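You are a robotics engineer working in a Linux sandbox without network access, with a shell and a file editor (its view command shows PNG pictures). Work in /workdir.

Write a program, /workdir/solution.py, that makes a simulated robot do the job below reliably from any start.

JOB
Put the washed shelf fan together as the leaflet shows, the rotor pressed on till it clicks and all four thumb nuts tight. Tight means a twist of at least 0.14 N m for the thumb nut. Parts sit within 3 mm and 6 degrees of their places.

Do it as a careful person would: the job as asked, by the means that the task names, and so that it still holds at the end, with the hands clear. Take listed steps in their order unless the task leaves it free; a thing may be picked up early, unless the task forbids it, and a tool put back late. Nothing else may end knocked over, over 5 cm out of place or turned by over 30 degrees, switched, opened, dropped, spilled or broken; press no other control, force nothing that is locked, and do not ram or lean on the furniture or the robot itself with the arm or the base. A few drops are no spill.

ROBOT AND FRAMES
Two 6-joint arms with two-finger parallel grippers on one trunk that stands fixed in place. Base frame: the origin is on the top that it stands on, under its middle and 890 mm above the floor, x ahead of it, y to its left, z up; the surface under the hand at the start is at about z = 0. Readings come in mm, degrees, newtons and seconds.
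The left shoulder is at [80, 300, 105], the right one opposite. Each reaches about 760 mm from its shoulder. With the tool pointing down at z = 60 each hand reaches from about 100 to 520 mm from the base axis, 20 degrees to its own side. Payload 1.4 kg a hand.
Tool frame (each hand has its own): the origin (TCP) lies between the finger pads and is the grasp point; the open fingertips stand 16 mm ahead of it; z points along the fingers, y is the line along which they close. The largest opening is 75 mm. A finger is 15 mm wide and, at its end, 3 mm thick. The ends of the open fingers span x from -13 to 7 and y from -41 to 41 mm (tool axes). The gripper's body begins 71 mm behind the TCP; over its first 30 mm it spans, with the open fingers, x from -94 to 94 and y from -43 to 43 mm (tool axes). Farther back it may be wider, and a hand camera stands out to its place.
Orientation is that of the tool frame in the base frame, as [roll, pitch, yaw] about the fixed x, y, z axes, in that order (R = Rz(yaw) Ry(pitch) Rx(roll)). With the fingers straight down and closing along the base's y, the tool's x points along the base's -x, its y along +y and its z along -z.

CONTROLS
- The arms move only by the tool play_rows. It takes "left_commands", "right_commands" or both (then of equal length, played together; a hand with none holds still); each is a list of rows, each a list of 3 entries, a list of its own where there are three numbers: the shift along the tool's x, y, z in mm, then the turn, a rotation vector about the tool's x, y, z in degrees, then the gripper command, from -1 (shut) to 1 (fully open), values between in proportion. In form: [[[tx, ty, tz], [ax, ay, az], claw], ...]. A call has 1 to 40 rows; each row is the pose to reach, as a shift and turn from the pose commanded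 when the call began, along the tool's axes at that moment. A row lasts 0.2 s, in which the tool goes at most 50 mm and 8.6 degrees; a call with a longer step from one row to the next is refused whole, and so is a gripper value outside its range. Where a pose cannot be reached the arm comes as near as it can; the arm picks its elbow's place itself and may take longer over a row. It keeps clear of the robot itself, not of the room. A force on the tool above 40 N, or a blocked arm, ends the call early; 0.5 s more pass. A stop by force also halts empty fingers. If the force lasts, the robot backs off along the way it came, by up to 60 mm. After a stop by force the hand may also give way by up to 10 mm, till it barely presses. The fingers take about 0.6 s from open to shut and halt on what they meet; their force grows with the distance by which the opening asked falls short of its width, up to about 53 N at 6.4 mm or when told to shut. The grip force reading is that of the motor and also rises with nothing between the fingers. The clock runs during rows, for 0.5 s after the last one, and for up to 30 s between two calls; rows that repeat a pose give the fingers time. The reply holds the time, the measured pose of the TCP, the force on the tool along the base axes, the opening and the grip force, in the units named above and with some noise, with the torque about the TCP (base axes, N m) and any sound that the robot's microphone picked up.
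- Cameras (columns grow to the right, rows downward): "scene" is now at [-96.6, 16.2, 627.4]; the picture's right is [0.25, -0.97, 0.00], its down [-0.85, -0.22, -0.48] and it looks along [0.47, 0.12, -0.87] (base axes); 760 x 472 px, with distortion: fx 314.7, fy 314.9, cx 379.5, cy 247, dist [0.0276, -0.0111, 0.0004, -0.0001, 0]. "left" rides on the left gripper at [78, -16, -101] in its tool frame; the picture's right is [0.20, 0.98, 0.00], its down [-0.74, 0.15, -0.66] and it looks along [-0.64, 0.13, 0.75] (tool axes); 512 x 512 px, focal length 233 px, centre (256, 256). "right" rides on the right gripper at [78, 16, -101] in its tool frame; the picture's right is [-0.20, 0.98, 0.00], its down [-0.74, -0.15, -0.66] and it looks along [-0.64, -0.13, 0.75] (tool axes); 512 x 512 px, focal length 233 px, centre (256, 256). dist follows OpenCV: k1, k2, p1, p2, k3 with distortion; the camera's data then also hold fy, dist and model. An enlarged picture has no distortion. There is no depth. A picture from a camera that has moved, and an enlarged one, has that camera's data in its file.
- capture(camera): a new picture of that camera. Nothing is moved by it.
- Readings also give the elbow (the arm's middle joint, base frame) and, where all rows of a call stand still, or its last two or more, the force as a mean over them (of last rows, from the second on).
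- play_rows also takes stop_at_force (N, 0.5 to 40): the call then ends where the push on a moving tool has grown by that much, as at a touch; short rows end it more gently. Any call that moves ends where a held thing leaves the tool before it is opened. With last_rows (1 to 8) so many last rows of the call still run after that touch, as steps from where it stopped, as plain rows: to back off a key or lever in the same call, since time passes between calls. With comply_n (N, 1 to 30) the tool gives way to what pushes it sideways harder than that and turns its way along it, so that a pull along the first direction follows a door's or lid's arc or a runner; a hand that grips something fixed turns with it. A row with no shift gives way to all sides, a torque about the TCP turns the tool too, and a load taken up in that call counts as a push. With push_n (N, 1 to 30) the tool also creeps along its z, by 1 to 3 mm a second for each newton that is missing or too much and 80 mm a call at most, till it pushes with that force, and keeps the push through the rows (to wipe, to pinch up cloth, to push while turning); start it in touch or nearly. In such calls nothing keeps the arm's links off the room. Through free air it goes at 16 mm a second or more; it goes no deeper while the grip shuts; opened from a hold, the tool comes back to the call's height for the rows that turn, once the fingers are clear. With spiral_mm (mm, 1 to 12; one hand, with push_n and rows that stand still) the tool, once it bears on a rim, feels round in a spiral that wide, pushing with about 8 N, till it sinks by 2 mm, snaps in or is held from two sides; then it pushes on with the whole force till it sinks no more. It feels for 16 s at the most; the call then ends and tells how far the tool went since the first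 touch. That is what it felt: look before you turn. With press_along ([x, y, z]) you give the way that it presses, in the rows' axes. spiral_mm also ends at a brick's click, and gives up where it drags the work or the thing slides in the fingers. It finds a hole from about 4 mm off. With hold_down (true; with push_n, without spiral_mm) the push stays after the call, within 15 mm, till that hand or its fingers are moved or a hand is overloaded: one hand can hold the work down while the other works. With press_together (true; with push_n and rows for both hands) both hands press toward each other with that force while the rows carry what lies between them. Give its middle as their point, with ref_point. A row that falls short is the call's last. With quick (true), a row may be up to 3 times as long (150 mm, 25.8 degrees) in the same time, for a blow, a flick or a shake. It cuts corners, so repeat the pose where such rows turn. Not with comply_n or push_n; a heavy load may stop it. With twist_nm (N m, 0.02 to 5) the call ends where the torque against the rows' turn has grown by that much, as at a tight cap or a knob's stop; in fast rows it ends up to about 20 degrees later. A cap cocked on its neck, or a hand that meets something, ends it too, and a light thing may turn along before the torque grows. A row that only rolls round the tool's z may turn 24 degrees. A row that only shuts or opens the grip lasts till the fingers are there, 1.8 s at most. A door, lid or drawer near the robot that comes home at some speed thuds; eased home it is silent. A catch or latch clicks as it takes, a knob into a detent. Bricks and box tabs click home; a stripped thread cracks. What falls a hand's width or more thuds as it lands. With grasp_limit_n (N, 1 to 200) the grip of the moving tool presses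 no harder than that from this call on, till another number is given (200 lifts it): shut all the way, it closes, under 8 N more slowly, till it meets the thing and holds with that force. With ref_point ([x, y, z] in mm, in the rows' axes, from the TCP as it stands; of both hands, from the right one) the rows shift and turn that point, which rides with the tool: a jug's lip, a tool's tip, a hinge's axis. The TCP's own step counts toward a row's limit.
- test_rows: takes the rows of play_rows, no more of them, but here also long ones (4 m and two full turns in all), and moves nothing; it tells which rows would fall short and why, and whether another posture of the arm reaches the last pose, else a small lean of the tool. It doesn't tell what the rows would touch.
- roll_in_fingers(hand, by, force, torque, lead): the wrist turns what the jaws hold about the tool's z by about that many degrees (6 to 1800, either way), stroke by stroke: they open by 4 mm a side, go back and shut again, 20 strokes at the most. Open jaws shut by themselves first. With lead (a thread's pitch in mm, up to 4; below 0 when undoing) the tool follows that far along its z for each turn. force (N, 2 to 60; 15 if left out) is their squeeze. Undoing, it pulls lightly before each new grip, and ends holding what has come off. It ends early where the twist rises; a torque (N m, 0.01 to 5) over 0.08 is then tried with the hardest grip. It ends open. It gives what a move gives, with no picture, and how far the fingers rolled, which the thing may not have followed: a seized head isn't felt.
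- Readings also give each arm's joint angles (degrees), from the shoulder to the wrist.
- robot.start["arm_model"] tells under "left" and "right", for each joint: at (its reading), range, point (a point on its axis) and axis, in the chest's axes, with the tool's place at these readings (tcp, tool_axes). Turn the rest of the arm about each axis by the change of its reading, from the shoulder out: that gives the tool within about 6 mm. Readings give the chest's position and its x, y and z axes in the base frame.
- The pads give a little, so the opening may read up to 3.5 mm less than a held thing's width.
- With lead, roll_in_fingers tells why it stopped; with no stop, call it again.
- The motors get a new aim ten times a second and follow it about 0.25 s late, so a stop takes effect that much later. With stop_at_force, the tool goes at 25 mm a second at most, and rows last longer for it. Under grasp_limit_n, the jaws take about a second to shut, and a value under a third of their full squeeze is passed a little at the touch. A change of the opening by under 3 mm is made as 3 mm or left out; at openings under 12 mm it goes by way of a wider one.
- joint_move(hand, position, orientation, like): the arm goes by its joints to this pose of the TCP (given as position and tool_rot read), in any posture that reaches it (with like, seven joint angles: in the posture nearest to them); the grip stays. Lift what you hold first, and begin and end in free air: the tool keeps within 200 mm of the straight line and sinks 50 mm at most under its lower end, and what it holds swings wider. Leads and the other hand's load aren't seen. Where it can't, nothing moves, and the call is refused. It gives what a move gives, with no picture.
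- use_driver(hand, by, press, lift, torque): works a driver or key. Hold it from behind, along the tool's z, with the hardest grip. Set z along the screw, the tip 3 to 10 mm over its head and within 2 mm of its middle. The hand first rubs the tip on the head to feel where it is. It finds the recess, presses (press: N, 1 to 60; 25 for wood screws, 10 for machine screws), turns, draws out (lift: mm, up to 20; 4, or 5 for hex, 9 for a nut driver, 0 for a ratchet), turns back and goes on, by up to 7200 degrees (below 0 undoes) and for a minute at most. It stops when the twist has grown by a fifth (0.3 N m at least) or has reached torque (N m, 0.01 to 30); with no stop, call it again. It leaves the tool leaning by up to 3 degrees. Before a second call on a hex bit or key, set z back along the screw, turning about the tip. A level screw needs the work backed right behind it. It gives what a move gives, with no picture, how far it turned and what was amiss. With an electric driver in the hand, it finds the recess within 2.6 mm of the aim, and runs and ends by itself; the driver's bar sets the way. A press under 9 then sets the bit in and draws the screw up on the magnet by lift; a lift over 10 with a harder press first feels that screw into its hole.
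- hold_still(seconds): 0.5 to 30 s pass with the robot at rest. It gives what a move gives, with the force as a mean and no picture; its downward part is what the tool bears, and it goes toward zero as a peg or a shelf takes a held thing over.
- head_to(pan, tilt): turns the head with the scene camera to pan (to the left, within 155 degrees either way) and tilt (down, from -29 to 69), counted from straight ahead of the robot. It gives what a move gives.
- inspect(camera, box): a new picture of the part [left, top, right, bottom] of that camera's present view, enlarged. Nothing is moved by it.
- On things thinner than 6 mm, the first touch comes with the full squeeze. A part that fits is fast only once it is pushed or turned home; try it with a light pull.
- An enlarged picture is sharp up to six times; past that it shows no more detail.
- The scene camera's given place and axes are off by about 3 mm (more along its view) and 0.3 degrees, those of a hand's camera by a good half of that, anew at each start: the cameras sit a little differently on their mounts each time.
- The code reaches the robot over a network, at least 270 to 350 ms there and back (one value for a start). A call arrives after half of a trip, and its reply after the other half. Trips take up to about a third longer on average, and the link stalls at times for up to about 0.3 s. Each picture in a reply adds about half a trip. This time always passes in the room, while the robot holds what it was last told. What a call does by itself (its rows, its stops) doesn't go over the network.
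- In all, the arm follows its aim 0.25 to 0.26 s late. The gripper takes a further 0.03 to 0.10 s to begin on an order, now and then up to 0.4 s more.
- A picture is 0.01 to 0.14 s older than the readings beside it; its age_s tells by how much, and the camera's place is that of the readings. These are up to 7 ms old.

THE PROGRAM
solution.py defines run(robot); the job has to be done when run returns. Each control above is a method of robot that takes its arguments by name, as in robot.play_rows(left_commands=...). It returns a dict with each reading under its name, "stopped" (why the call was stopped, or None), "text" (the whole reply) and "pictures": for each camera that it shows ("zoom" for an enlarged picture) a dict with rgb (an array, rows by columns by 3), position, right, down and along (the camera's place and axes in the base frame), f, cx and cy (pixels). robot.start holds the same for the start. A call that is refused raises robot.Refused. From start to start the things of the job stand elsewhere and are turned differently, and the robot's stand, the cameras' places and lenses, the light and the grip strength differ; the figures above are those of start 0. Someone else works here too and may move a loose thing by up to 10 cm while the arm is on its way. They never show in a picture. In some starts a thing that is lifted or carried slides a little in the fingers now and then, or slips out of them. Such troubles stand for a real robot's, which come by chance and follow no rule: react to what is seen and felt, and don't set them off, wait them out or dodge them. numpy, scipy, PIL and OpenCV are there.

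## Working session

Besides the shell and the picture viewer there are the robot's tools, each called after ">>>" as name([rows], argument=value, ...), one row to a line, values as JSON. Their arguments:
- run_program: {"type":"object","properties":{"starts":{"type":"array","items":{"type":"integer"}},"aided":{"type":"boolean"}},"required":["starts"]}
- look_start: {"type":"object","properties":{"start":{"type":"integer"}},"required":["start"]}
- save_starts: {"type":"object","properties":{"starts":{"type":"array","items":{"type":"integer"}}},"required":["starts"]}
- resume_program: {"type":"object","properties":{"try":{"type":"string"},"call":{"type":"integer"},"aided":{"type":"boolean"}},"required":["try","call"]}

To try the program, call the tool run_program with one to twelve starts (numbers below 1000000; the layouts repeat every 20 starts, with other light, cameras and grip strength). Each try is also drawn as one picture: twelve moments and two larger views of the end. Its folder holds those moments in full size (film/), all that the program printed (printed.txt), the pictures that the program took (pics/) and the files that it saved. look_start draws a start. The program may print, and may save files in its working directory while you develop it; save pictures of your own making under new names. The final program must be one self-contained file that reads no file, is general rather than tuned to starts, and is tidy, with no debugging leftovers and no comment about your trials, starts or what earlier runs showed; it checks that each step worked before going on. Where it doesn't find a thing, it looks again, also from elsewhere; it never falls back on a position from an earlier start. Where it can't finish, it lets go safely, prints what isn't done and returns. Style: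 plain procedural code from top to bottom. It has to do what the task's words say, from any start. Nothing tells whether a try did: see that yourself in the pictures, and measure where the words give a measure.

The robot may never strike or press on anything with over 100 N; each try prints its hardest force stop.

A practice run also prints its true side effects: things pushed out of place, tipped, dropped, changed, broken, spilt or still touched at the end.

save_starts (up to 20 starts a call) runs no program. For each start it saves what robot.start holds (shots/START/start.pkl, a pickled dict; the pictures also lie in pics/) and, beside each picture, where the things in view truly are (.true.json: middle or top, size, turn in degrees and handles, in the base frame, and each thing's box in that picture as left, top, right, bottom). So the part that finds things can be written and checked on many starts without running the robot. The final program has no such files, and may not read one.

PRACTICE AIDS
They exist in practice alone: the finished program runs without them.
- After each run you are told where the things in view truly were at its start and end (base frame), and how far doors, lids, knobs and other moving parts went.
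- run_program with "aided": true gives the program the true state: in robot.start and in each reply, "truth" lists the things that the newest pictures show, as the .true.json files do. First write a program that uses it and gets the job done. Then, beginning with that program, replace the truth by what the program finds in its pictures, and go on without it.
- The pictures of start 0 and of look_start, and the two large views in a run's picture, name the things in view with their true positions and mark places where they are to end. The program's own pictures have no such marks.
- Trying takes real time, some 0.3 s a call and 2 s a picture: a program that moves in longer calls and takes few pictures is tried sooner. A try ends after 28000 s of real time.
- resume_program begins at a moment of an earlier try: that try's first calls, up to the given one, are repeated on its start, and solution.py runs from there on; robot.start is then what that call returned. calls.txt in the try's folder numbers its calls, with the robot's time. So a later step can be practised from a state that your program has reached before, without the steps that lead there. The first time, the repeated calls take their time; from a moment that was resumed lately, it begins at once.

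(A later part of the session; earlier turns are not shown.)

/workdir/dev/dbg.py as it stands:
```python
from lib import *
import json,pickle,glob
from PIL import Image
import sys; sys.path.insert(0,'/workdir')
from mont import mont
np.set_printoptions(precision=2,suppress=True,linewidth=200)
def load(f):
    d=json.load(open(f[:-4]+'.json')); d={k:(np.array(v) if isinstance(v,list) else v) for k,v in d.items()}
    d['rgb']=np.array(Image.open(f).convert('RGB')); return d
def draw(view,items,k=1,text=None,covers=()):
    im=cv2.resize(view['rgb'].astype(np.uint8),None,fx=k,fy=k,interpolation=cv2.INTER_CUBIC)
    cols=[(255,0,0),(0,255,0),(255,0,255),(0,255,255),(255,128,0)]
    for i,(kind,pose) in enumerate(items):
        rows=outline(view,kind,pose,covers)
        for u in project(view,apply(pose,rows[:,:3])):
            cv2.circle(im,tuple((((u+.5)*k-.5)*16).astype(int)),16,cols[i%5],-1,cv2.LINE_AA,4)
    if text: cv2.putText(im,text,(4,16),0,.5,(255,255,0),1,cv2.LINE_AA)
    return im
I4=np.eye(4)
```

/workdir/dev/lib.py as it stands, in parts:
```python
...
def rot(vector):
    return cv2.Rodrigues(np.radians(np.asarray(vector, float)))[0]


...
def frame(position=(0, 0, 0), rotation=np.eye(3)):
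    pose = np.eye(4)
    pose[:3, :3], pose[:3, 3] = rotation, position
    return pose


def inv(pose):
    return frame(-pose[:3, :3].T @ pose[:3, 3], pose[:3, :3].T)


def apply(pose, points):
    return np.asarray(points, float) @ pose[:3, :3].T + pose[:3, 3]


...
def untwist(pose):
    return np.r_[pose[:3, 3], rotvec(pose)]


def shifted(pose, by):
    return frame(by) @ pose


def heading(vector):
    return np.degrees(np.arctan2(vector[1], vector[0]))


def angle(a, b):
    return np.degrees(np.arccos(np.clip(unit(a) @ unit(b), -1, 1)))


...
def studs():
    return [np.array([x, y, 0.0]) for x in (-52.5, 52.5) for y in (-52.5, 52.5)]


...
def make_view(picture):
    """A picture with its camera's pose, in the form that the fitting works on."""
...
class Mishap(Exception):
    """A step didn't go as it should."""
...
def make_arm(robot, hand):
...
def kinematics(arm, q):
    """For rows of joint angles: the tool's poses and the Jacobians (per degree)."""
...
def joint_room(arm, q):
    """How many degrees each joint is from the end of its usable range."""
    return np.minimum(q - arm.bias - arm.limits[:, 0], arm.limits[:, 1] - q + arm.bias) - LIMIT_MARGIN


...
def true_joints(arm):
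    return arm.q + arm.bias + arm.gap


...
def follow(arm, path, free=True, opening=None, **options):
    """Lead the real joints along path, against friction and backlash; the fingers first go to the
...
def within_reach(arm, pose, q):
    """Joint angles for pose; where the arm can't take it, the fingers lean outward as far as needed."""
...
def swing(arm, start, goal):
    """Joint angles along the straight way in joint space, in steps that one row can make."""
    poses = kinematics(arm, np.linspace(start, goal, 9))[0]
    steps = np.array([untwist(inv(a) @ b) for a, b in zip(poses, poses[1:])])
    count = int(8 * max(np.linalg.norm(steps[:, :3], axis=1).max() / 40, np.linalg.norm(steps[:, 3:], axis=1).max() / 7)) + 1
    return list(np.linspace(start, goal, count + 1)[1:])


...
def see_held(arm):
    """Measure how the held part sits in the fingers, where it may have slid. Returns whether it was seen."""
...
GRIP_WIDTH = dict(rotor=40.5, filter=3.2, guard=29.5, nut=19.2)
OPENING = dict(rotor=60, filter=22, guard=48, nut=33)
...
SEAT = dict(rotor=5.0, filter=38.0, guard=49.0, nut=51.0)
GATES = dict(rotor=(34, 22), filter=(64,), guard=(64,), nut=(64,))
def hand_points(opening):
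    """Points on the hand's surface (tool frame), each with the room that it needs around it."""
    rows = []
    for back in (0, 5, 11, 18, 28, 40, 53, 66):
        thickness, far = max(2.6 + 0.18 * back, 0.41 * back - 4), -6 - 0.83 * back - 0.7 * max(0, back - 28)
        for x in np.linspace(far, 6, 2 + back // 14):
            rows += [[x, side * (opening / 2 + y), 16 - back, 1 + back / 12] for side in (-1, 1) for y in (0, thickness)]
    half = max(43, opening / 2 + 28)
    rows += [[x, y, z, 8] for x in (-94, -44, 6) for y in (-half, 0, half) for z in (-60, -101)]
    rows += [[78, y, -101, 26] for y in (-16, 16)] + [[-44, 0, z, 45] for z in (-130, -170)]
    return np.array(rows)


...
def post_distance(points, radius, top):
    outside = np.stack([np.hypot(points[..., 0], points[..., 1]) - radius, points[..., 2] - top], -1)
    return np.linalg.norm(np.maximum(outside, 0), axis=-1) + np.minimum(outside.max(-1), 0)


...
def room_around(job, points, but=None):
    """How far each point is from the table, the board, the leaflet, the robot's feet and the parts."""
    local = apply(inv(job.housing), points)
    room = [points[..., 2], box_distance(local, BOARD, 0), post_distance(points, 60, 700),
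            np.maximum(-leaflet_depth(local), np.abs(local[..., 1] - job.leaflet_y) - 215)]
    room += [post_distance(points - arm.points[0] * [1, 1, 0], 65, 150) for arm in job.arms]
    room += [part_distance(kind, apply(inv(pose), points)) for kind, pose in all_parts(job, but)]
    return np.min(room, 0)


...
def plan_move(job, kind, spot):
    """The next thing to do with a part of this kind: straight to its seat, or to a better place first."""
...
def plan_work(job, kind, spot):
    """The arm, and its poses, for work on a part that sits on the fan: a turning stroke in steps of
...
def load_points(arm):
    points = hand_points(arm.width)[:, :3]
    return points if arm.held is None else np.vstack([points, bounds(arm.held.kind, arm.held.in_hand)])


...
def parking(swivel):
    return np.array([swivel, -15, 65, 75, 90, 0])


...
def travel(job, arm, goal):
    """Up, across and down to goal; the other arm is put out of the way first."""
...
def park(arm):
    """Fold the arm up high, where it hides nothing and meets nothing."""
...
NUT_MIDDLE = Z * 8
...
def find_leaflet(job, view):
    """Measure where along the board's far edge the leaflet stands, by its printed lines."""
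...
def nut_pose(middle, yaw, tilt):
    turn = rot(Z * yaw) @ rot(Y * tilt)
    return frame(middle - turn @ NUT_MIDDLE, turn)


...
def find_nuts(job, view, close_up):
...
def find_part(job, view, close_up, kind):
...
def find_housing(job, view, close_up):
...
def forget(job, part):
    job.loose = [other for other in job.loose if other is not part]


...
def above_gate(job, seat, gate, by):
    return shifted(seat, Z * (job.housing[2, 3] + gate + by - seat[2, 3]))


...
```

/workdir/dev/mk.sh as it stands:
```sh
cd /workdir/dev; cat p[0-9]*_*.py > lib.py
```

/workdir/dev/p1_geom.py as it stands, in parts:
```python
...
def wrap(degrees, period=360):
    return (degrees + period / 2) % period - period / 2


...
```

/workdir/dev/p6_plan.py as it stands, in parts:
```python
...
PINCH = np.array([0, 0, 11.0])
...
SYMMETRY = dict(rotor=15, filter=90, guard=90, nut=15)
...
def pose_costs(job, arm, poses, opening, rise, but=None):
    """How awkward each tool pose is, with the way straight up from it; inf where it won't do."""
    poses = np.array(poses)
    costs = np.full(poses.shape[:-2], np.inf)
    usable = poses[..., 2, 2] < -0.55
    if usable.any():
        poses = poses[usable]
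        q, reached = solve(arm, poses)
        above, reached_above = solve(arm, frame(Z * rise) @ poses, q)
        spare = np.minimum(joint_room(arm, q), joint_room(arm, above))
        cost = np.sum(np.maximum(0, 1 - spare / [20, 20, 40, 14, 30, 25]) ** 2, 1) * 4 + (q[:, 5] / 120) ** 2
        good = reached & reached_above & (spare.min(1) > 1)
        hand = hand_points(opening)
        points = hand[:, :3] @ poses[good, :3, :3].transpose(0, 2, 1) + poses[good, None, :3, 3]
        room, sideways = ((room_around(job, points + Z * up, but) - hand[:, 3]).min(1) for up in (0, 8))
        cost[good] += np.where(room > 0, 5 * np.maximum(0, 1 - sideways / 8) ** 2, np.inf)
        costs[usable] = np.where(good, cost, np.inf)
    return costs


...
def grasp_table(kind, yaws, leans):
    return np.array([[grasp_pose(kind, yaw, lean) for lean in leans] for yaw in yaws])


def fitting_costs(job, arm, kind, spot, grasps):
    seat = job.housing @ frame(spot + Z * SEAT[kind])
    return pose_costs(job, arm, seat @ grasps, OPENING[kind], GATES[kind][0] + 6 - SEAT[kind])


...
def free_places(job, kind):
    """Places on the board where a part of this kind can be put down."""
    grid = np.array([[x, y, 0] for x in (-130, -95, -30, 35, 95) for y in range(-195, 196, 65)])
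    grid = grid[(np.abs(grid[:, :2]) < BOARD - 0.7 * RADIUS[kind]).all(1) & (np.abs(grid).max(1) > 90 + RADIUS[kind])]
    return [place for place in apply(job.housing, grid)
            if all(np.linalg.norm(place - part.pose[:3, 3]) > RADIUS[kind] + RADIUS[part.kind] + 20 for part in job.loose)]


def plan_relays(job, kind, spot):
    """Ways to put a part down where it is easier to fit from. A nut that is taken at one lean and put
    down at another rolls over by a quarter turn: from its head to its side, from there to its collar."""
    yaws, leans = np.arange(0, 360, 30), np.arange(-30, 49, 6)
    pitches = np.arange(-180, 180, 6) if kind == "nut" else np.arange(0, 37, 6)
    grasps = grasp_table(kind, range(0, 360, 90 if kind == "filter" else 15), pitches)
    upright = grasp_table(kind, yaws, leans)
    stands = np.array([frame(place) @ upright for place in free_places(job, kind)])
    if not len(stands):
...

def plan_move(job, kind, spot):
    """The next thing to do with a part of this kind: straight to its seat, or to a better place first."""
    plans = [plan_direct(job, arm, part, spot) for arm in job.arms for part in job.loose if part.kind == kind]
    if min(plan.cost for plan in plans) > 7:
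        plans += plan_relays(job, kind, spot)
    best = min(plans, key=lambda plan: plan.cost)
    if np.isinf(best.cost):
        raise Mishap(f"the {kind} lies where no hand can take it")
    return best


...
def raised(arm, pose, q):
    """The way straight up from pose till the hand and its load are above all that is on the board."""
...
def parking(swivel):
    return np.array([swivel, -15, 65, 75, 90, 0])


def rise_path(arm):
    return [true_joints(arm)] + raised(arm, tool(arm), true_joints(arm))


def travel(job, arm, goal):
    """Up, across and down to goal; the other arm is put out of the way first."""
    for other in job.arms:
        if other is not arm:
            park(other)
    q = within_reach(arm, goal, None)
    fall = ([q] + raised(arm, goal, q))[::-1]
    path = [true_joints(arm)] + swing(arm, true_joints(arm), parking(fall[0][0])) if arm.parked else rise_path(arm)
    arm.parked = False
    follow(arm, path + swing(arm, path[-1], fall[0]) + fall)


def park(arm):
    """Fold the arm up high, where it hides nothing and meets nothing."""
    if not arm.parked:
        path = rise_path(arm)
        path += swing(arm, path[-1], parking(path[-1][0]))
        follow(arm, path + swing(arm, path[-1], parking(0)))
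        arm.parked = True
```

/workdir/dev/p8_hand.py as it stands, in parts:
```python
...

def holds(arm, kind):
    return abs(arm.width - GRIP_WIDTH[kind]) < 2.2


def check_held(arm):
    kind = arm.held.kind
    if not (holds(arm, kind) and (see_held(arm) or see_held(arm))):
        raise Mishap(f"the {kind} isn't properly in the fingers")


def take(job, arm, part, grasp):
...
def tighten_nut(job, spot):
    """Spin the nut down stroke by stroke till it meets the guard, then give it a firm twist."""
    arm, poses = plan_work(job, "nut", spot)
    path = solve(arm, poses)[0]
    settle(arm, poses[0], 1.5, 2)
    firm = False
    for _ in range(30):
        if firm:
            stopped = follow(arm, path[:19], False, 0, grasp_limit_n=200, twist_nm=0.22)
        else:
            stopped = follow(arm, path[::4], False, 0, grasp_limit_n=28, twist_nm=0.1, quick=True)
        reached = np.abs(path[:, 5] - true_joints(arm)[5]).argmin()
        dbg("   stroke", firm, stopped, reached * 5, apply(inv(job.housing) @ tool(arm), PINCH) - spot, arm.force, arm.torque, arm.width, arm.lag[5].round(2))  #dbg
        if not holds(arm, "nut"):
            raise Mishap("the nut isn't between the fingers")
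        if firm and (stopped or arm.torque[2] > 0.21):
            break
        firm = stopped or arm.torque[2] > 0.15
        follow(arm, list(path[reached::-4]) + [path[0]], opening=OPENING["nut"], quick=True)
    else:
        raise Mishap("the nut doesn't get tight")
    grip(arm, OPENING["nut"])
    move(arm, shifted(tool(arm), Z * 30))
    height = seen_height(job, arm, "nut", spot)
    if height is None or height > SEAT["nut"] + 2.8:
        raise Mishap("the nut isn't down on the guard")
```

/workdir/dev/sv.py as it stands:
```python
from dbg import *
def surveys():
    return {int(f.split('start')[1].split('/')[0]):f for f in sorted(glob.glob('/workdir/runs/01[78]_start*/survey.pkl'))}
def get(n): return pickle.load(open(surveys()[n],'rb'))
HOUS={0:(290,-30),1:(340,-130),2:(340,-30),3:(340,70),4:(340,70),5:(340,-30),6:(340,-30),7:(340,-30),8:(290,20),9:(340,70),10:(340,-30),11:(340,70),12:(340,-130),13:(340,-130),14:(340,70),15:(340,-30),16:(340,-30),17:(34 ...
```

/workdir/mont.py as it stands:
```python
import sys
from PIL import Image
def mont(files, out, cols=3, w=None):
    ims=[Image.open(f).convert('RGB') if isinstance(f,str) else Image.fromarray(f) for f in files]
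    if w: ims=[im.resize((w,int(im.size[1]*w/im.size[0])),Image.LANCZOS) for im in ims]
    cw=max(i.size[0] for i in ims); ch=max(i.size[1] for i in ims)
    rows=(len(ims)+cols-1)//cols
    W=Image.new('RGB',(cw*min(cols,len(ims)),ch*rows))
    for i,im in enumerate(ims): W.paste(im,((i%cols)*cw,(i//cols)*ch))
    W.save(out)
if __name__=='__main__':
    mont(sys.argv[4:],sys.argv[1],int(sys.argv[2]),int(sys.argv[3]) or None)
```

```bash
cd /workdir/dev; cat > mklay.py <<'E'
from sv import *
out={}
for n in surveys():
    s=get(n); v=make_view(s['wide'])
    job=SimpleNamespace(housing=None,loose=[],done=[])
    def close_up(points):
        c=points.mean(0); best=min(s['zooms'],key=lambda z:np.linalg.norm(c-z[1]['centre'])+50*((z[0]=='nut')!=(np.ptp(points[:,0])<80)))
        return make_view(best[2]) if np.linalg.norm((c-best[1]['centre'])[:2])<25 else v
    find_housing(job,v,close_up); find_leaflet(job,v)
    for k in ('filter','rotor','guard'): find_part(job,v,close_up,k)
    find_nuts(job,v,close_up)
    print(n,len(job.loose),job.leaflet_y,flush=True)
    out[n%20]=job
pickle.dump(out,open('layouts.pkl','wb'))
E
python mklay.py | tr '\n' ';'
cat > t22.py <<'E'
from dbg import *
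import lib,time,sys,copy
st=pickle.load(open('/workdir/shots/0/start.pkl','rb'))
LAY=pickle.load(open('layouts.pkl','rb'))
def lean_of(T): 
    return round(angle(T[:3,2],-Z))
worst=[99,'']
def fake_follow(arm,path,free=True,opening=None,**k):
    path=np.array(path); P=kinematics(arm,path)[0]
    pts=load_points(arm); W=pts@P[:,:3,:3].transpose(0,2,1)+P[:,None,:3,3]
    room=room_around(JOB,W,SKIP[0]).min(1)
    mid=room[3:-3].min() if len(room)>6 else 99
    if mid<12 or joint_room(arm,path).min()<-0.5: print('      path room',mid.round(1),'at',room[3:-3].argmin()+3,len(room),'joint',joint_room(arm,path).min().round(1))
    arm.q=path[-1]
lib.follow=fake_follow
SKIP=[None]
def simulate(job):
    global JOB; JOB=job
    job.arms=[make_arm(SimpleNamespace(start=st),h) for h in('left','right')]
    for a in job.arms: park(a)
    for kind,spot in [(k,np.zeros(3)) for k in('rotor','filter','guard')]+[('nut',studs()[k]) for k in (0,3,1,2)]:
        line=''
        for _ in range(7):
            t0=time.time()
            try: p=plan_move(job,kind,spot)
            except Mishap as e: print('   !!!!',kind,e,[(x.pose[:3,3],x.pose[:3,2]) for x in job.loose if x.kind==kind]); return False
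            a=p.arm; SKIP[0]=p.part; a.width=OPENING[kind]
            travel(job,a,shifted(p.part.pose@p.grasp,Z*40)); 
            line+=f' {a.hand[0]}{p.cost:.1f}({p.part.pose[0,3]:.0f},{p.part.pose[1,3]:.0f}|{angle(p.part.pose[:3,2],Z):.0f})l{lean_of(p.part.pose@p.grasp)}'
            a.q=within_reach(a,shifted(p.part.pose@p.grasp,Z*25),None); forget(job,p.part); p.part.in_hand=inv(p.grasp); a.held=p.part; a.width=GRIP_WIDTH[kind]
            if p.stand is None:
                travel(job,a,above_gate(job,p.seat,GATES[kind][0],18)@p.grasp); a.held=None; break
            travel(job,a,shifted(p.stand,Z*14)); a.held=None
            part=p.part; part.pose=p.stand@part.in_hand
            if kind=='nut':
                tilt=90*round(angle(part.pose[:3,2],Z)/90); m=apply(part.pose,NUT_MIDDLE); m[2]=12+{0:8,90:10.4,180:7}[tilt]
                part.pose=nut_pose(m,heading(part.pose[:3,2])*(tilt==90),tilt)
            job.loose.append(part); line+=f'>l{lean_of(p.stand)} [{time.time()-t0:.0f}s]'
        else: print('   !!!! loop'); return False
        a,poses=plan_work(job,kind,spot)
        print('  ',kind,line,'| work',a.hand[0],lean_of(poses[0]),len(poses))
        job.done.append((kind,frame(spot+Z*SEAT[kind])))
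    return True
if __name__=='__main__':
  for n in (list(map(int,sys.argv[1:])) or range(20)):
    print(n); simulate(copy.deepcopy(LAY[n]))
E
python t22.py 0 1 2 6 | cut -c1-200
```

```text
20 7 -59;21 7 -81;22 7 -70;23 7 -58;24 7 -58;25 7 -60;26 7 -78;27 7 -69;28 7 -69;29 7 -60;30 7 -70;31 7 -59;32 7 -71;33 7 -72;34 7 -58;35 7 -70;36 7 -71;37 7 -70;38 7 -80;39 7 -72;0
      path room 3.4 at 15 26 joint 1.3
   rotor  r0.8(163,166|1)l13 | work r 0 1
   filter  l1.5(210,-205|0)l18 | work r 0 1
      path room 7.4 at 3 12 joint 9.4
   guard  r0.1(140,-18|2)l7 | work r 6 1
   nut  l0.4(418,116|1)l12 | work r 0 41
   nut  l0.2(319,157|0)l6 | work l 6 41
   nut  l0.1(444,225|0)l0 | work l 0 41
   nut  r0.5(378,35|1)l7 | work r 0 41
1
   rotor  l2.3(325,133|14)l20 | work r 0 1
   filter  r1.3(216,-383|0)l6 | work r 0 1
   guard  r0.1(420,-312|0)l6 | work r 0 1
   nut  r0.0(195,-78|1)l1 | work r 0 41
   nut  r0.6(462,-38|0)l12 | work r 6 41
   nut  l0.8(492,82|0)l12 | work r 0 41
   nut  r24.7(171,8|90)l6>l6 [2s] r6.0(437,-253|90)l48>l30 [2s] r0.2(308,-262|0)l6 | work r 0 41
2
   rotor  l0.6(295,223|1)l13 | work r 0 1
   filter  r1.5(226,-199|0)l6 | work r 6 1
   guard  r0.2(427,-212|1)l7 | work r 6 1
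   nut  r0.1(210,68|0)l0 | work r 0 41
   nut  l0.4(402,160|0)l12 | work l 6 41
   nut  l1.0(541,181|0)l12 | work l 0 41
      path room -0.5 at 14 29 joint 0.1
   nut  l25.9(424,260|180)l36>l48 [3s] l5.1(251,102|90)l36>l48 [2s] r0.3(380,-226|0)l6 | work r 6 41
6
   rotor  r1.0(188,171|1)l18 | work r 0 1
   filter  r1.5(244,-224|0)l6 | work r 6 1
   guard  r0.3(414,-169|0)l6 | work r 6 1
   nut  r0.1(221,-43|0)l0 | work r 0 41
   nut  l0.4(371,92|0)l12 | work l 6 41
   nut  r0.4(254,56|1)l6 | work l 0 41
   !!!! nut the nut lies where no hand can take it [(array([564.33, 167.84,   9.94]), array([-0.23, -0.97,  0.01]))]
```

```bash
cd /workdir/dev; python - <<'E'
s=open('p6_plan.py').read()
a=s.index('def plan_relays'); b=s.index('def plan_move')
s=s[:a]+'''def relay_grasps(kind):
    """A table of grasps; those in one column have the part's axis the same way in the hand. A nut can
    also be taken by its two ends, and with the very tips of the fingers (the second half of the rows)."""
    if kind != "nut":
        return grasp_table(kind, range(0, 360, SYMMETRY[kind]), range(0, 37, 6)), 0
    yaws = range(0, 360, 10)
    by_ends = [[frame(Z * 7.5, rot(Z * yaw) @ rot(X * side)) @ frame(-PINCH) for side in (-90, 90)] for yaw in yaws]
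    grasps = np.concatenate([grasp_table(kind, yaws, range(-180, 180, 6)), by_ends], 1)
    return np.concatenate([grasps, grasps @ frame(-Z * 2.5)]), np.repeat([0, 15], len(yaws))[:, None]


def plan_relays(job, kind, spot):
    """Ways to put a part down where it is easier to fit from. A nut that is taken at one lean and put
    down at another rolls over by a quarter turn: from its head to its side, from there to its collar."""
    places = np.array(free_places(job, kind))
    if not len(places):
        return []
    leans = np.arange(-30, 49, 6)
    upright = grasp_table(kind, range(0, 360, 30), leans)
    stands = np.array([frame(place) @ upright for place in places])
    tables = [pose_costs(job, arm, stands, OPENING[kind], 15) for arm in job.arms]
    leaning = np.where((leans >= -6) & (leans <= 24), (leans / 18) ** 2, np.inf)
    to_fit = np.min([(table + fitting_costs(job, arm, kind, spot, upright).min(0) + leaning).min((1, 2))
                     for arm, table in zip(job.arms, tables)], 0)[:, None, None]
    back, ahead = np.min(tables, 0)[..., 0], np.min(tables, 0)[..., -2]
    to_stand_up = 20 + np.minimum(back, np.roll(ahead, 6, 1))
    to_roll_over = 40 + back.min(1)[:, None, None]
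    grasps, penalty = relay_grasps(kind)
    plans = []
    for arm, table in zip(job.arms, tables):
        for part in (part for part in job.loose if part.kind == kind):
            poses = part.pose @ grasps
            taking = pose_costs(job, arm, poses, OPENING[kind], 15, part) + penalty + 40 * poses[..., 2, 1] ** 2
            carrying = np.linalg.norm(places - part.pose[:3, 3], axis=1)[:, None, None] / 200
            for column in np.flatnonzero(np.isfinite(taking).any(0)):
                axes = upright[..., :3, :3] @ grasps[0, column, 2, :3]
                tilt = np.degrees(np.arccos(np.clip(axes[..., 2], -1, 1)))
                facing = np.round(heading(np.moveaxis(axes, -1, 0)) / 30).astype(int) % 12
                askew = np.abs(wrap(tilt, 90))
                costs = (table + carrying + np.select([tilt < 45, tilt < 135], [to_fit, to_stand_up[:, facing]], to_roll_over)
                         + np.where(askew < (19 if kind == "nut" else 1), (askew / 10) ** 2, np.inf))
                row = taking[:, column].argmin()
                plans.append(SimpleNamespace(
                    cost=3 + taking[row, column] + costs.min(), arm=arm, part=part, grasp=grasps[row, column],
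                    seat=None, stand=stands[np.unravel_index(costs.argmin(), costs.shape)]))
    return plans


'''+s[b:]
s=s.replace('''        good = reached & reached_above & (spare.min(1) > 1)
''','''        cost += np.maximum(0, np.linalg.norm(poses[:, :2, 3] - arm.points[0, :2], axis=1) / 130 - 3) ** 2
        good = reached & reached_above & (spare.min(1) > 1)
''')
a=s.index('def travel'); b=s.index('def park(')
s=s[:a]+'''def way_across(job, arm, start, goal):
    """A swing between two raised postures, drawn up and in as far as it takes to keep clear."""
    ways = []
    for part in (0, 0.15, 0.3, 0.6, 1):
        way = [start]
        for q in (start + (goal - start) / 4, goal + (start - goal) / 4):
            way += swing(arm, way[-1], q + part * (parking(q[0]) - q))
        way += swing(arm, way[-1], goal)
        poses = kinematics(arm, way)[0]
        room = room_around(job, load_points(arm) @ poses[:, :3, :3].transpose(0, 2, 1) + poses[:, None, :3, 3]).min(1)
        ways.append((room.min(), way))
        if room.min() > min(25, room[0] - 2, room[-1] - 2):
            break
    return max(ways, key=lambda item: item[0])[1]


def travel(job, arm, goal):
    """Up, across and down to goal; the other arm is put out of the way first."""
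    for other in job.arms:
        if other is not arm:
            park(other)
    q = within_reach(arm, goal, None)
    fall = ([q] + raised(arm, goal, q))[::-1]
    rise = [true_joints(arm)] + swing(arm, true_joints(arm), parking(fall[0][0])) if arm.parked else rise_path(arm)
    arm.parked = False
    follow(arm, rise[:-1] + way_across(job, arm, rise[-1], fall[0]) + fall[1:])


'''+s[b:]
open('p6_plan.py','w').write(s)
s=open('p8_hand.py').read()
s=s.replace('''def holds(arm, kind):
    return abs(arm.width - GRIP_WIDTH[kind]) < 2.2


def check_held(arm):
    kind = arm.held.kind
    if not (holds(arm, kind) and (see_held(arm) or see_held(arm))):
        raise Mishap(f"the {kind} isn't properly in the fingers")
''','''def check_held(arm):
    part = arm.held
    by_ends = abs(part.in_hand[1, 2]) > 0.7
    if abs(arm.width - (14 if by_ends else GRIP_WIDTH[part.kind])) > 2.2 or not see_held(arm):
        raise Mishap(f"the {part.kind} isn't properly in the fingers")
''')
s=s.replace('''        if not holds(arm, "nut"):''','''        if abs(arm.width - GRIP_WIDTH["nut"]) > 2.5:''')
open('p8_hand.py','w').write(s)
E
sh mk.sh; python t22.py | cut -c1-200 | grep -v "^   \(rotor\|filter\|guard\|nut\)  [lr][0-2]\.[0-9]([-0-9,|]*)l[0-9]* | work [lr] [0-9] "
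```

```text
0
      path room 7.4 at 3 11 joint 9.4
1
   rotor  l3.1(325,133|14)l20 | work r 0 1
      path room 2.1 at 16 36 joint 4.6
   nut  r24.0(171,8|90)l6>l6 [2s] l4.3(252,4|90)l36>l48 [2s] r0.1(308,-1|0)l6 | work r 0 41
2
   nut  l26.0(424,260|180)l36>l48 [2s] l5.2(251,102|90)l36>l48 [2s] r0.3(214,33|0)l6 | work r 6 41
3
4
5
      path room -5.0 at 3 15 joint 5.1
6
   nut  l26.8(564,168|90)l10>l0 [2s] l6.4(439,163|90)l48>l30 [3s] r0.5(244,105|0)l6 | work r 6 41
7
8
      path room -19.3 at 15 26 joint 10.0
9
10
      path room -13.9 at 12 26 joint 2.5
11
   nut  r27.6(152,-2|180)l42>l30 [3s] r8.0(220,-62|90)l24>l48 [2s] l0.6(217,4|0)l12 | work l 6 41
12
   nut  l27.1(542,102|179)l48>l30 [2s] l4.5(250,67|90)l36>l48 [2s] r0.1(311,-0|0)l6 | work r 0 41
13
      path room 8.9 at 3 19 joint 6.7
14
15
16
   nut  l24.8(506,187|90)l12>l12 [2s] l5.7(367,158|90)l36>l48 [2s] r0.2(208,37|0)l6 | work r 6 41
17
      path room -57.6 at 16 38 joint 6.5
      path room 10.4 at 14 27 joint 11.0
   nut  r24.8(152,143|179)l36>l48 [3s] l5.0(209,99|90)l36>l48 [2s] r0.3(213,36|0)l6 | work r 6 41
18
   rotor  l3.5(290,133|14)l17 | work r 0 1
   nut  l4.4(489,120|0)l42>l42 [3s] r0.2(378,1|0)l6 | work r 0 41
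19
```

```bash
cd /workdir/dev; python - <<'E'
s=open('t22.py').read()
s=s.replace("""'joint',joint_room(arm,path).min().round(1))""","""'joint',joint_room(arm,path).min().round(1),arm.hand,'pt',W.reshape(-1,3)[room_around(JOB,W[3:-3],SKIP[0]).argmin()+3*len(pts)],path[room[3:-3].argmin()+3])""")
open('t22.py','w').write(s)
E
python t22.py 0 1 5 8 10 13 17| cut -c1-200 | grep -B1 -A1 "path room"
```

```text
   filter  r1.7(210,-205|0)l0 | work r 0 1
      path room 7.4 at 3 11 joint 9.4 right pt [ 58.08 -34.2   99.8 ] [75.03  7.62 99.47 66.12 92.15  3.61]
   guard  r0.1(140,-18|2)l7 | work r 6 1
--
   nut  l1.4(492,82|0)l12 | work r 0 41
      path room 2.1 at 16 36 joint 4.6 left pt [ 60.16  15.6  484.27] [ 80.67 -10.17  67.17  75.71  93.71  -7.22]
   nut  r24.0(171,8|90)l6>l6 [2s] l4.3(252,4|90)l36>l48 [2s] r0.1(308,-1|0)l6 | work r 0 41
--
   rotor  r0.2(185,117|0)l6 | work r 0 1
      path room -5.0 at 3 15 joint 5.1 right pt [ 116.74 -279.92   91.04] [ 33.52 -28.94 130.67  74.41  85.7  -49.75]
   filter  r2.5(184,-227|0)l6 | work r 6 1
--
   rotor  r0.1(152,70|0)l6 | work l 0 1
      path room -19.3 at 15 26 joint 10.0 left pt [ 37.98 -14.65 475.66] [85.91 -4.78 64.72 75.21 91.87 -4.42]
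   filter  l0.3(129,-117|11)l11 | work l 0 1
--
10
      path room -13.9 at 12 26 joint 2.5 right pt [ 42.75 -17.35 500.92] [ 81.72 -15.    65.    75.    90.     0.  ]
   rotor  r0.3(179,136|16)l18 | work r 0 1
--
   rotor  r0.4(214,114|0)l6 | work r 0 1
      path room 8.9 at 3 19 joint 6.7 right pt [ 285.42 -173.21   81.63] [ 49.07 -11.12 119.75  71.28  89.95 -31.94]
   filter  r0.8(201,-160|0)l0 | work r 0 1
--
   nut  l0.1(199,59|0)l6 | work l 0 41
      path room -57.6 at 16 38 joint 6.5 right pt [  2.44   0.1  414.56] [96.18 -8.41 64.69 75.53 94.17 -9.61]
      path room 10.4 at 14 27 joint 11.0 right pt [ 67.57 -19.59 500.91] [ 79.68 -15.    65.    75.    90.     0.  ]
   nut  r24.8(152,143|179)l36>l48 [2s] l5.0(209,99|90)l36>l48 [2s] r0.3(213,36|0)l6 | work r 6 41
```

```bash
cd /workdir; ls runs/014_start0/film | head -20
```

```text
00_0s.png
01_19s.png
02_31s.png
03_47s.png
04_65s.png
05_83s.png
06_94s.png
07_114s.png
08_134s.png
09_160s.png
10_179s.png
11_329s.png
```

View /workdir/runs/014_start0/film.png

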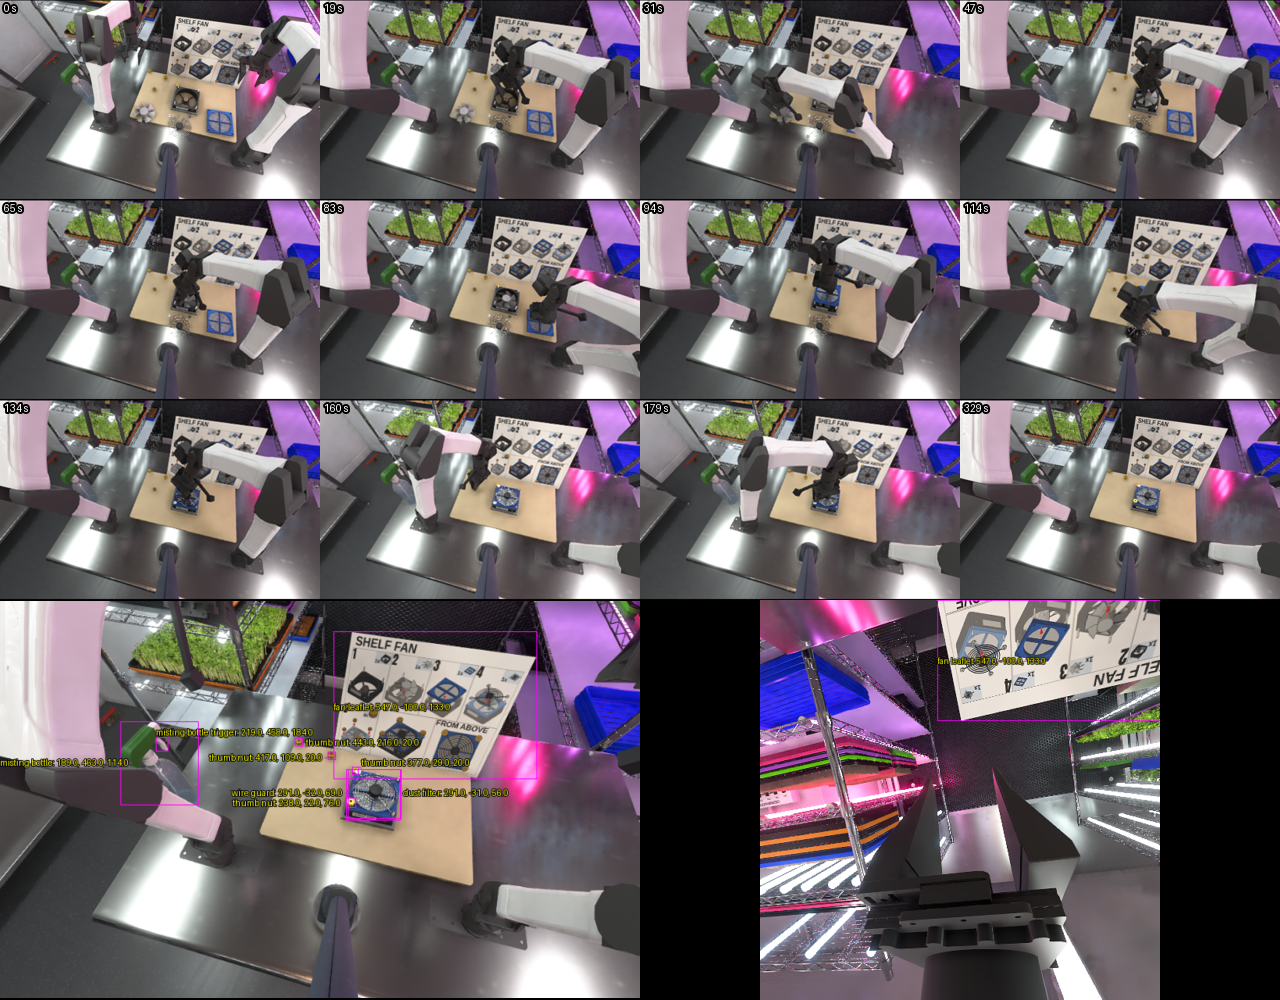

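```bash
cd /workdir/dev; python - <<'E'
s=open('p6_plan.py').read()
s=s.replace("[[-44, 0, z, 45] for z in (-130, -170)]","[[-44, 0, z, 45] for z in (-130, -170, -230)]")
s=s.replace("post_distance(points, 60, 700),","post_distance(points + X * points[..., 2:] / 5, 55, 700),")
s=s.replace("the robot's feet and the parts","the robot's mast and feet, and the parts")
s=s.replace("return np.array([swivel, -15, 65, 75, 90, 0])","return np.array([np.clip(swivel, -50, 55), -15, 65, 75, 90, 0])")
open('p6_plan.py','w').write(s)
E
cat > devlog.py <<'E'
"""wraps lib.locate / robot calls to keep overlays and a compact log"""
import lib, numpy as np, os, cv2, pickle, time
from dbg import draw
from PIL import Image
np.set_printoptions(precision=1,suppress=True,linewidth=220)
LOG=open('log.txt','a'); NOW=[0,0.]; JOB=[None]; SPY=[None]
def dbg(*a):
    print(f'{NOW[0]:4d} {NOW[1]:6.1f}',*a,file=LOG,flush=True)
    if a and a[0]=='DONE' and JOB[0] is not None: ckpt(JOB[0],SPY[0],str(len(JOB[0].done)))
lib.dbg=dbg
N=[0]; _locate=lib.locate
def locate(view,targets,guesses,radius,grain=1.5,covers=(),*a,**k):
    pose,share=_locate(view,targets,guesses,radius,grain,covers,*a,**k)
    N[0]+=1; os.makedirs('fits',exist_ok=True)
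    name='+'.join(sorted({t[0][:3] for t in targets}))
    d=lib.untwist(lib.inv(guesses[len(guesses)//2])@pose)
    Image.fromarray(draw(view,[(t,pose@p) for t,p in targets],text=f'{N[0]} {name} {share:.2f}',covers=covers)).save(f'fits/{N[0]:03d}.jpg',quality=85)
    dbg(f'      fit {N[0]} {name} {share:.2f}',d)
    return pose,share
lib.locate=locate
_step=lib.do_step
def do_step(job,*a): JOB[0]=job; return _step(job,*a)
lib.do_step=do_step
class Spy:
    def __init__(s,r): s.r=r; s.start=r.start; s.Refused=r.Refused; s.n=0; SPY[0]=s
    def __getattr__(s,name):
        f=getattr(s.r,name)
        def g(**k):
            out=f(**k); s.n+=1; NOW[:]=s.n,out.get('clock',NOW[1]) or NOW[1]
            known=('stops so far','stopped in row','clock','left_','right_','chest','head pan','left joints allow','right joints allow')
            extra=[l for l in out['text'].split('\n') if not l.startswith(known) and 'times; it has' not in l and l!='taken']
            if extra or (out['stopped'] and 'torque grew' not in out['stopped']): dbg(f'   [{name}]',out['stopped'],extra)
            return out
        return g

def ckpt(job,robot,name):
    for a in job.arms: a.robot=None
    job.robot=None
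    open(f'ck_{name}.pkl','wb').write(pickle.dumps(job)); 
    for a in job.arms: a.robot=robot
    job.robot=robot
    print('CKPT',name,'call',robot.n,file=LOG,flush=True)
def restore(run,name,robot):
    import glob
    job=pickle.load(open(glob.glob(f'/workdir/runs/{run}*/ck_{name}.pkl')[0],'rb'))
    for a in job.arms: a.robot=robot
    job.robot=robot
    return job
E
sh mk.sh; python t22.py 1 8 10 17 | grep "path room\|!!"
cat > ../solution.py <<'E'
import os, sys
os.environ['OMP_NUM_THREADS']=os.environ['OPENBLAS_NUM_THREADS']='1'
sys.path.insert(0,'/workdir/dev')
import devlog, lib, cv2
cv2.setNumThreads(1)
def run(robot):
    lib.run(devlog.Spy(robot))
E
```

```text
(no output)
```

>>> run_program(starts=[40,41,42,43,46,51])

```text
start 40: the program ran to its end; ended at 1158 s after 537 calls; force stops 0; side effects: none; picture: runs/019_start40/film.png
truly, at the start (base frame, mm): dust filter middle [212.0, -210.0, 18.0], turned -86.0 degrees; wire guard middle [143.0, -23.0, 19.0], turned 101.0 degrees; seven-vane rotor middle [167.0, 161.0, 27.0], turned 45.0 degrees; thumb nut middle [319.0, 150.0, 20.0], turned -132.0 degrees; thumb nut middle [443.0, 216.0, 20.0], turned -31.0 degrees; thumb nut middle [377.0, 29.0, 20.0], turned -171.0 degrees; thumb nut middle [417.0, 109.0, 20.0], turned -126.0 degrees; fan leaflet middle [547.0, -100.0, 133.0], turned -90.0 degrees; misting bottle trigger middle [219.0, 458.0, 184.0], turned to -0.0 degrees (shut 0.0, open 20.0); misting bottle middle [189.0, 463.0, 114.0], turned 170.0 degrees; fan housing middle [290.0, -30.0, 44.0], turned -90.0 degrees; fan work board middle [290.0, -30.0, 12.0], turned -90.0 degrees
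truly, at the end (base frame, mm): dust filter middle [289.0, -31.0, 56.0], turned -90.0 degrees; wire guard middle [289.0, -31.0, 69.0], turned 90.0 degrees; thumb nut middle [342.0, 22.0, 71.0], turned -172.0 degrees; thumb nut middle [237.0, -83.0, 71.0], turned -111.0 degrees; thumb nut middle [378.0, 30.0, 20.0], turned -171.0 degrees; thumb nut middle [237.0, 22.0, 73.0], turned 113.0 degrees; misting bottle middle [189.0, 463.0, 114.0], turned 170.0 degrees; fan leaflet middle [549.0, -101.0, 133.0], turned -90.0 degrees
truly, parts that move: misting bottle trigger turns from 0 (shut) to 20 (open) degrees: -0 at the start, -0 to -0 on the way, -0 at the end
Trouble with the nut: the nut isn't down on the guard.
Trouble with the nut: the nut isn't down on the guard.
Trouble with the nut: the nut isn't down on the guard.
Trouble with the nut: the nut isn't down on the guard.
Trouble with the nut: the nut isn't where it was.
Trouble with the nut: the nut isn't where it was.
Trouble with the nut: the nut isn't where it was.
Trouble with the nut: the nut isn't where it was.
Trouble with the nut: the nut isn't where it was.
Trouble with the nut: the nut isn't properly in the fingers.
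Not done: nut.

start 41: the program ran to its end; ended at 947 s after 402 calls; force stops 0; side effects: none; picture: runs/019_start41/film.png
truly, at the start (base frame, mm): dust filter middle [219.0, -383.0, 18.0], turned 34.0 degrees; wire guard middle [422.0, -310.0, 20.0], turned -95.0 degrees; seven-vane rotor middle [325.0, 138.0, 25.0], turned -172.0 degrees; thumb nut middle [493.0, 85.0, 20.0], turned 104.0 degrees; thumb nut middle [196.0, -77.0, 20.0], turned -117.0 degrees; thumb nut middle [164.0, 9.0, 10.0], turned -90.0 degrees; thumb nut middle [464.0, -36.0, 20.0], turned -81.0 degrees; misting bottle trigger middle [269.0, 358.0, 184.0], turned to -0.0 degrees (shut 0.0, open 20.0); misting bottle middle [239.0, 363.0, 114.0], turned 170.0 degrees; fan housing middle [340.0, -130.0, 44.0], turned -90.0 degrees; fan work board middle [340.0, -130.0, 12.0], turned -90.0 degrees; fan leaflet middle [597.0, -200.0, 133.0], turned -90.0 degrees
truly, at the end (base frame, mm): dust filter middle [340.0, -130.0, 56.0], turned -180.0 degrees; wire guard middle [340.0, -130.0, 69.0], turned -90.0 degrees; seven-vane rotor middle [340.0, -131.0, 32.0], turned 94.0 degrees; thumb nut middle [288.0, -78.0, 71.0], turned 47.0 degrees; thumb nut middle [288.0, -183.0, 71.0], turned 171.0 degrees; thumb nut middle [393.0, -183.0, 71.0], turned -26.0 degrees; thumb nut middle [393.0, -78.0, 71.0], turned -94.0 degrees; misting bottle trigger middle [269.0, 358.0, 184.0], turned to -0.0 degrees (shut 0.0, open 20.0); misting bottle middle [239.0, 363.0, 114.0], turned 170.0 degrees; fan housing middle [340.0, -131.0, 44.0], turned -90.0 degrees; fan leaflet middle [597.0, -200.0, 133.0], turned -90.0 degrees; fan work board middle [340.0, -130.0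, 12.0], turned -90.0 degrees
truly, parts that move: misting bottle trigger turns from 0 (shut) to 20 (open) degrees: -0 at the start, -0 to -0 on the way, -0 at the end
Trouble with the nut: the nut isn't where it was.
The fan is put together.

start 42: the program ran to its end; ended at 974 s after 440 calls; force stops 0; side effects: none; picture: runs/019_start42/film.png
truly, at the start (base frame, mm): dust filter middle [224.0, -198.0, 18.0], turned 145.0 degrees; wire guard middle [422.0, -210.0, 20.0], turned -95.0 degrees; seven-vane rotor middle [294.0, 224.0, 27.0], turned 148.0 degrees; thumb nut middle [533.0, 180.0, 8.0], turned 46.0 degrees; thumb nut middle [206.0, 69.0, 20.0], turned 142.0 degrees; thumb nut middle [420.0, 260.0, 8.0], turned -15.0 degrees; thumb nut middle [397.0, 160.0, 20.0], turned -45.0 degrees; misting bottle middle [239.0, 463.0, 114.0], turned 170.0 degrees; fan leaflet middle [597.0, -100.0, 133.0], turned -90.0 degrees; fan housing middle [340.0, -30.0, 44.0], turned -90.0 degrees; fan work board middle [340.0, -30.0, 12.0], turned -90.0 degrees
truly, at the end (base frame, mm): dust filter middle [340.0, -30.0, 56.0], turned -180.0 degrees; wire guard middle [339.0, -30.0, 69.0], turned -90.0 degrees; seven-vane rotor middle [339.0, -30.0, 32.0], turned 118.0 degrees; thumb nut middle [539.0, 171.0, 8.0], turned 46.0 degrees; thumb nut middle [287.0, -82.0, 71.0], turned 83.0 degrees; thumb nut middle [287.0, 23.0, 71.0], turned -179.0 degrees; thumb nut middle [392.0, 23.0, 73.0], turned 169.0 degrees; misting bottle trigger middle [269.0, 458.0, 184.0], turned to -0.0 degrees (shut 0.0, open 20.0); misting bottle middle [239.0, 463.0, 114.0], turned 170.0 degrees
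truly, parts that move: misting bottle trigger turns from 0 (shut) to 20 (open) degrees: -0 at the start, -0 to -0 on the way, -0 at the end
Trouble with the guard: the guard isn't where it was.
Trouble with the nut: the nut won't go on.
Trouble with the nut: the nut lies where no hand can take it.
Trouble with the nut: the nut lies where no hand can take it.
Trouble with the nut: the nut lies where no hand can take it.
Trouble with the nut: the nut lies where no hand can take it.
Trouble with the nut: the nut lies where no hand can take it.
Trouble with the nut: the nut lies where no hand can take it.
Not done: nut.

start 43: the program ran to its end; ended at 175 s after 124 calls; force stops 0; side effects: fan rotor is still touched; picture: runs/019_start43/film.png
truly, at the start (base frame, mm): dust filter middle [174.0, -146.0, 17.0], turned -93.0 degrees; wire guard middle [415.0, -150.0, 20.0], turned 95.0 degrees; seven-vane rotor middle [184.0, 78.0, 27.0], turned -84.0 degrees; thumb nut middle [444.0, 57.0, 20.0], turned 176.0 degrees; thumb nut middle [194.0, 198.0, 20.0], turned -169.0 degrees; thumb nut middle [352.0, 278.0, 20.0], turned 5.0 degrees; thumb nut middle [292.0, 303.0, 20.0], turned -85.0 degrees; fan housing middle [340.0, 70.0, 44.0], turned -90.0 degrees; fan work board middle [340.0, 70.0, 12.0], turned -90.0 degrees; misting bottle trigger middle [269.0, 558.0, 184.0], turned to -0.0 degrees (shut 0.0, open 20.0); misting bottle middle [239.0, 563.0, 114.0], turned 170.0 degrees; fan leaflet middle [597.0, 0.0, 133.0], turned -90.0 degrees
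truly, at the end (base frame, mm): dust filter middle [174.0, -146.0, 17.0], turned -93.0 degrees; wire guard middle [415.0, -150.0, 20.0], turned 95.0 degrees; seven-vane rotor middle [344.0, 297.0, 374.0], turned -28.0 degrees; thumb nut middle [444.0, 57.0, 20.0], turned 176.0 degrees; thumb nut middle [194.0, 198.0, 20.0], turned -169.0 degrees; thumb nut middle [352.0, 278.0, 20.0], turned 5.0 degrees; thumb nut middle [292.0, 303.0, 20.0], turned -85.0 degrees; misting bottle middle [239.0, 563.0, 114.0], turned 170.0 degrees; fan housing middle [340.0, 70.0, 44.0], turned -90.0 degrees; fan work board middle [340.0, 70.0, 12.0], turned -90.0 degrees
truly, parts that move: misting bottle trigger turns from 0 (shut) to 20 (open) degrees: -0 at the start, -0 to -0 on the way, -0 at the end
Trouble with the rotor: the rotor doesn't sit in its place.
Trouble with the rotor: the rotor lies where no hand can take it.
Trouble with the rotor: the rotor lies where no hand can take it.
Trouble with the rotor: the rotor lies where no hand can take it.
Trouble with the rotor: the rotor lies where no hand can take it.
Trouble with the rotor: the rotor lies where no hand can take it.
Not done: rotor, filter, guard, nut, nut, nut, nut.

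start 46: the program ran to its end; ended at 370 s after 291 calls; force stops 0; side effects: fan rotor is still touched; picture: runs/019_start46/film.png
truly, at the start (base frame, mm): dust filter middle [246.0, -230.0, 18.0], turned -52.0 degrees; wire guard middle [416.0, -175.0, 20.0], turned 178.0 degrees; seven-vane rotor middle [191.0, 165.0, 27.0], turned -110.0 degrees; thumb nut middle [222.0, -49.0, 20.0], turned 31.0 degrees; thumb nut middle [563.0, 154.0, 10.0], turned -15.0 degrees; thumb nut middle [254.0, 49.0, 20.0], turned -174.0 degrees; thumb nut middle [371.0, 85.0, 20.0], turned 75.0 degrees; misting bottle middle [239.0, 463.0, 114.0], turned 170.0 degrees; fan leaflet middle [597.0, -100.0, 133.0], turned -90.0 degrees; fan housing middle [340.0, -30.0, 44.0], turned -90.0 degrees; fan work board middle [340.0, -30.0, 12.0], turned -90.0 degrees
truly, at the end (base frame, mm): dust filter middle [246.0, -230.0, 18.0], turned -52.0 degrees; wire guard middle [416.0, -175.0, 20.0], turned 178.0 degrees; seven-vane rotor middle [344.0, -296.0, 375.0], turned 173.0 degrees; thumb nut middle [222.0, -49.0, 20.0], turned 31.0 degrees; thumb nut middle [563.0, 154.0, 10.0], turned -15.0 degrees; thumb nut middle [254.0, 49.0, 20.0], turned -174.0 degrees; thumb nut middle [371.0, 85.0, 20.0], turned 75.0 degrees; misting bottle middle [239.0, 463.0, 114.0], turned 170.0 degrees; fan housing middle [340.0, -30.0, 44.0], turned -90.0 degrees; fan leaflet middle [597.0, -100.0, 133.0], turned -90.0 degrees
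truly, parts that move: misting bottle trigger turns from 0 (shut) to 20 (open) degrees: -0 at the start, -0 to -0 on the way, -0 at the end
Trouble with the rotor: the rotor doesn't sit in its place.
Trouble with the rotor: the rotor is not to be seen.
Trouble with the rotor: the rotor is not to be seen.
Trouble with the rotor: the rotor is not to be seen.
Trouble with the rotor: the rotor lies where no hand can take it.
Trouble with the rotor: the rotor lies where no hand can take it.
Not done: rotor, filter, guard, nut, nut, nut, nut.

start 51: the program ran to its end; ended at 817 s after 350 calls; force stops 0; side effects: none; picture: runs/019_start51/film.png
truly, at the start (base frame, mm): dust filter middle [181.0, -125.0, 18.0], turned 5.0 degrees; wire guard middle [344.0, -124.0, 20.0], turned 162.0 degrees; seven-vane rotor middle [301.0, 266.0, 27.0], turned 21.0 degrees; thumb nut middle [148.0, 0.0, 8.0], turned -9.0 degrees; thumb nut middle [190.0, 136.0, 20.0], turned 64.0 degrees; thumb nut middle [247.0, 171.0, 20.0], turned 21.0 degrees; thumb nut middle [447.0, 322.0, 20.0], turned 91.0 degrees; fan housing middle [340.0, 70.0, 44.0], turned -90.0 degrees; fan work board middle [340.0, 70.0, 12.0], turned -90.0 degrees; misting bottle trigger middle [269.0, 558.0, 184.0], turned to -0.0 degrees (shut 0.0, open 20.0); misting bottle middle [239.0, 563.0, 114.0], turned 170.0 degrees; fan leaflet middle [597.0, 0.0, 133.0], turned -90.0 degrees
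truly, at the end (base frame, mm): dust filter middle [340.0, 71.0, 55.0], turned 90.0 degrees; wire guard middle [339.0, 72.0, 69.0], turned -180.0 degrees; seven-vane rotor middle [339.0, 71.0, 32.0], turned -22.0 degrees; thumb nut middle [148.0, 0.0, 8.0], turned -9.0 degrees; thumb nut middle [287.0, 123.0, 71.0], turned 7.0 degrees; thumb nut middle [392.0, 123.0, 71.0], turned -14.0 degrees; thumb nut middle [287.0, 18.0, 71.0], turned -9.0 degrees; misting bottle trigger middle [269.0, 558.0, 184.0], turned to -0.0 degrees (shut 0.0, open 20.0); misting bottle middle [239.0, 563.0, 114.0], turned 170.0 degrees; fan housing middle [339.0, 71.0, 44.0], turned -90.0 degrees
truly, parts that move: misting bottle trigger turns from 0 (shut) to 20 (open) degrees: -0 at the start, -0 to -0 on the way, -0 at the end
Trouble with the nut: the nut isn't where it was.
Trouble with the nut: stopped in row 18 (left hand): the held thing left the tool; the commanded pose is now the measured one.
Trouble with the nut: stopped in row 8 (left hand): the held thing left the tool; the commanded pose is now the measured one.
Trouble with the nut: stopped in row 7 (left hand): the held thing left the tool; the commanded pose is now the measured one.
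Trouble with the nut: stopped in row 6 (left hand): the held thing left the tool; the commanded pose is now the measured one.
Trouble with the nut: stopped in row 8 (left hand): the held thing left the tool; the commanded pose is now the measured one.
Trouble with the nut: stopped in row 5 (left hand): the held thing left the tool; the commanded pose is now the measured one.
Not done: nut, nut.
```

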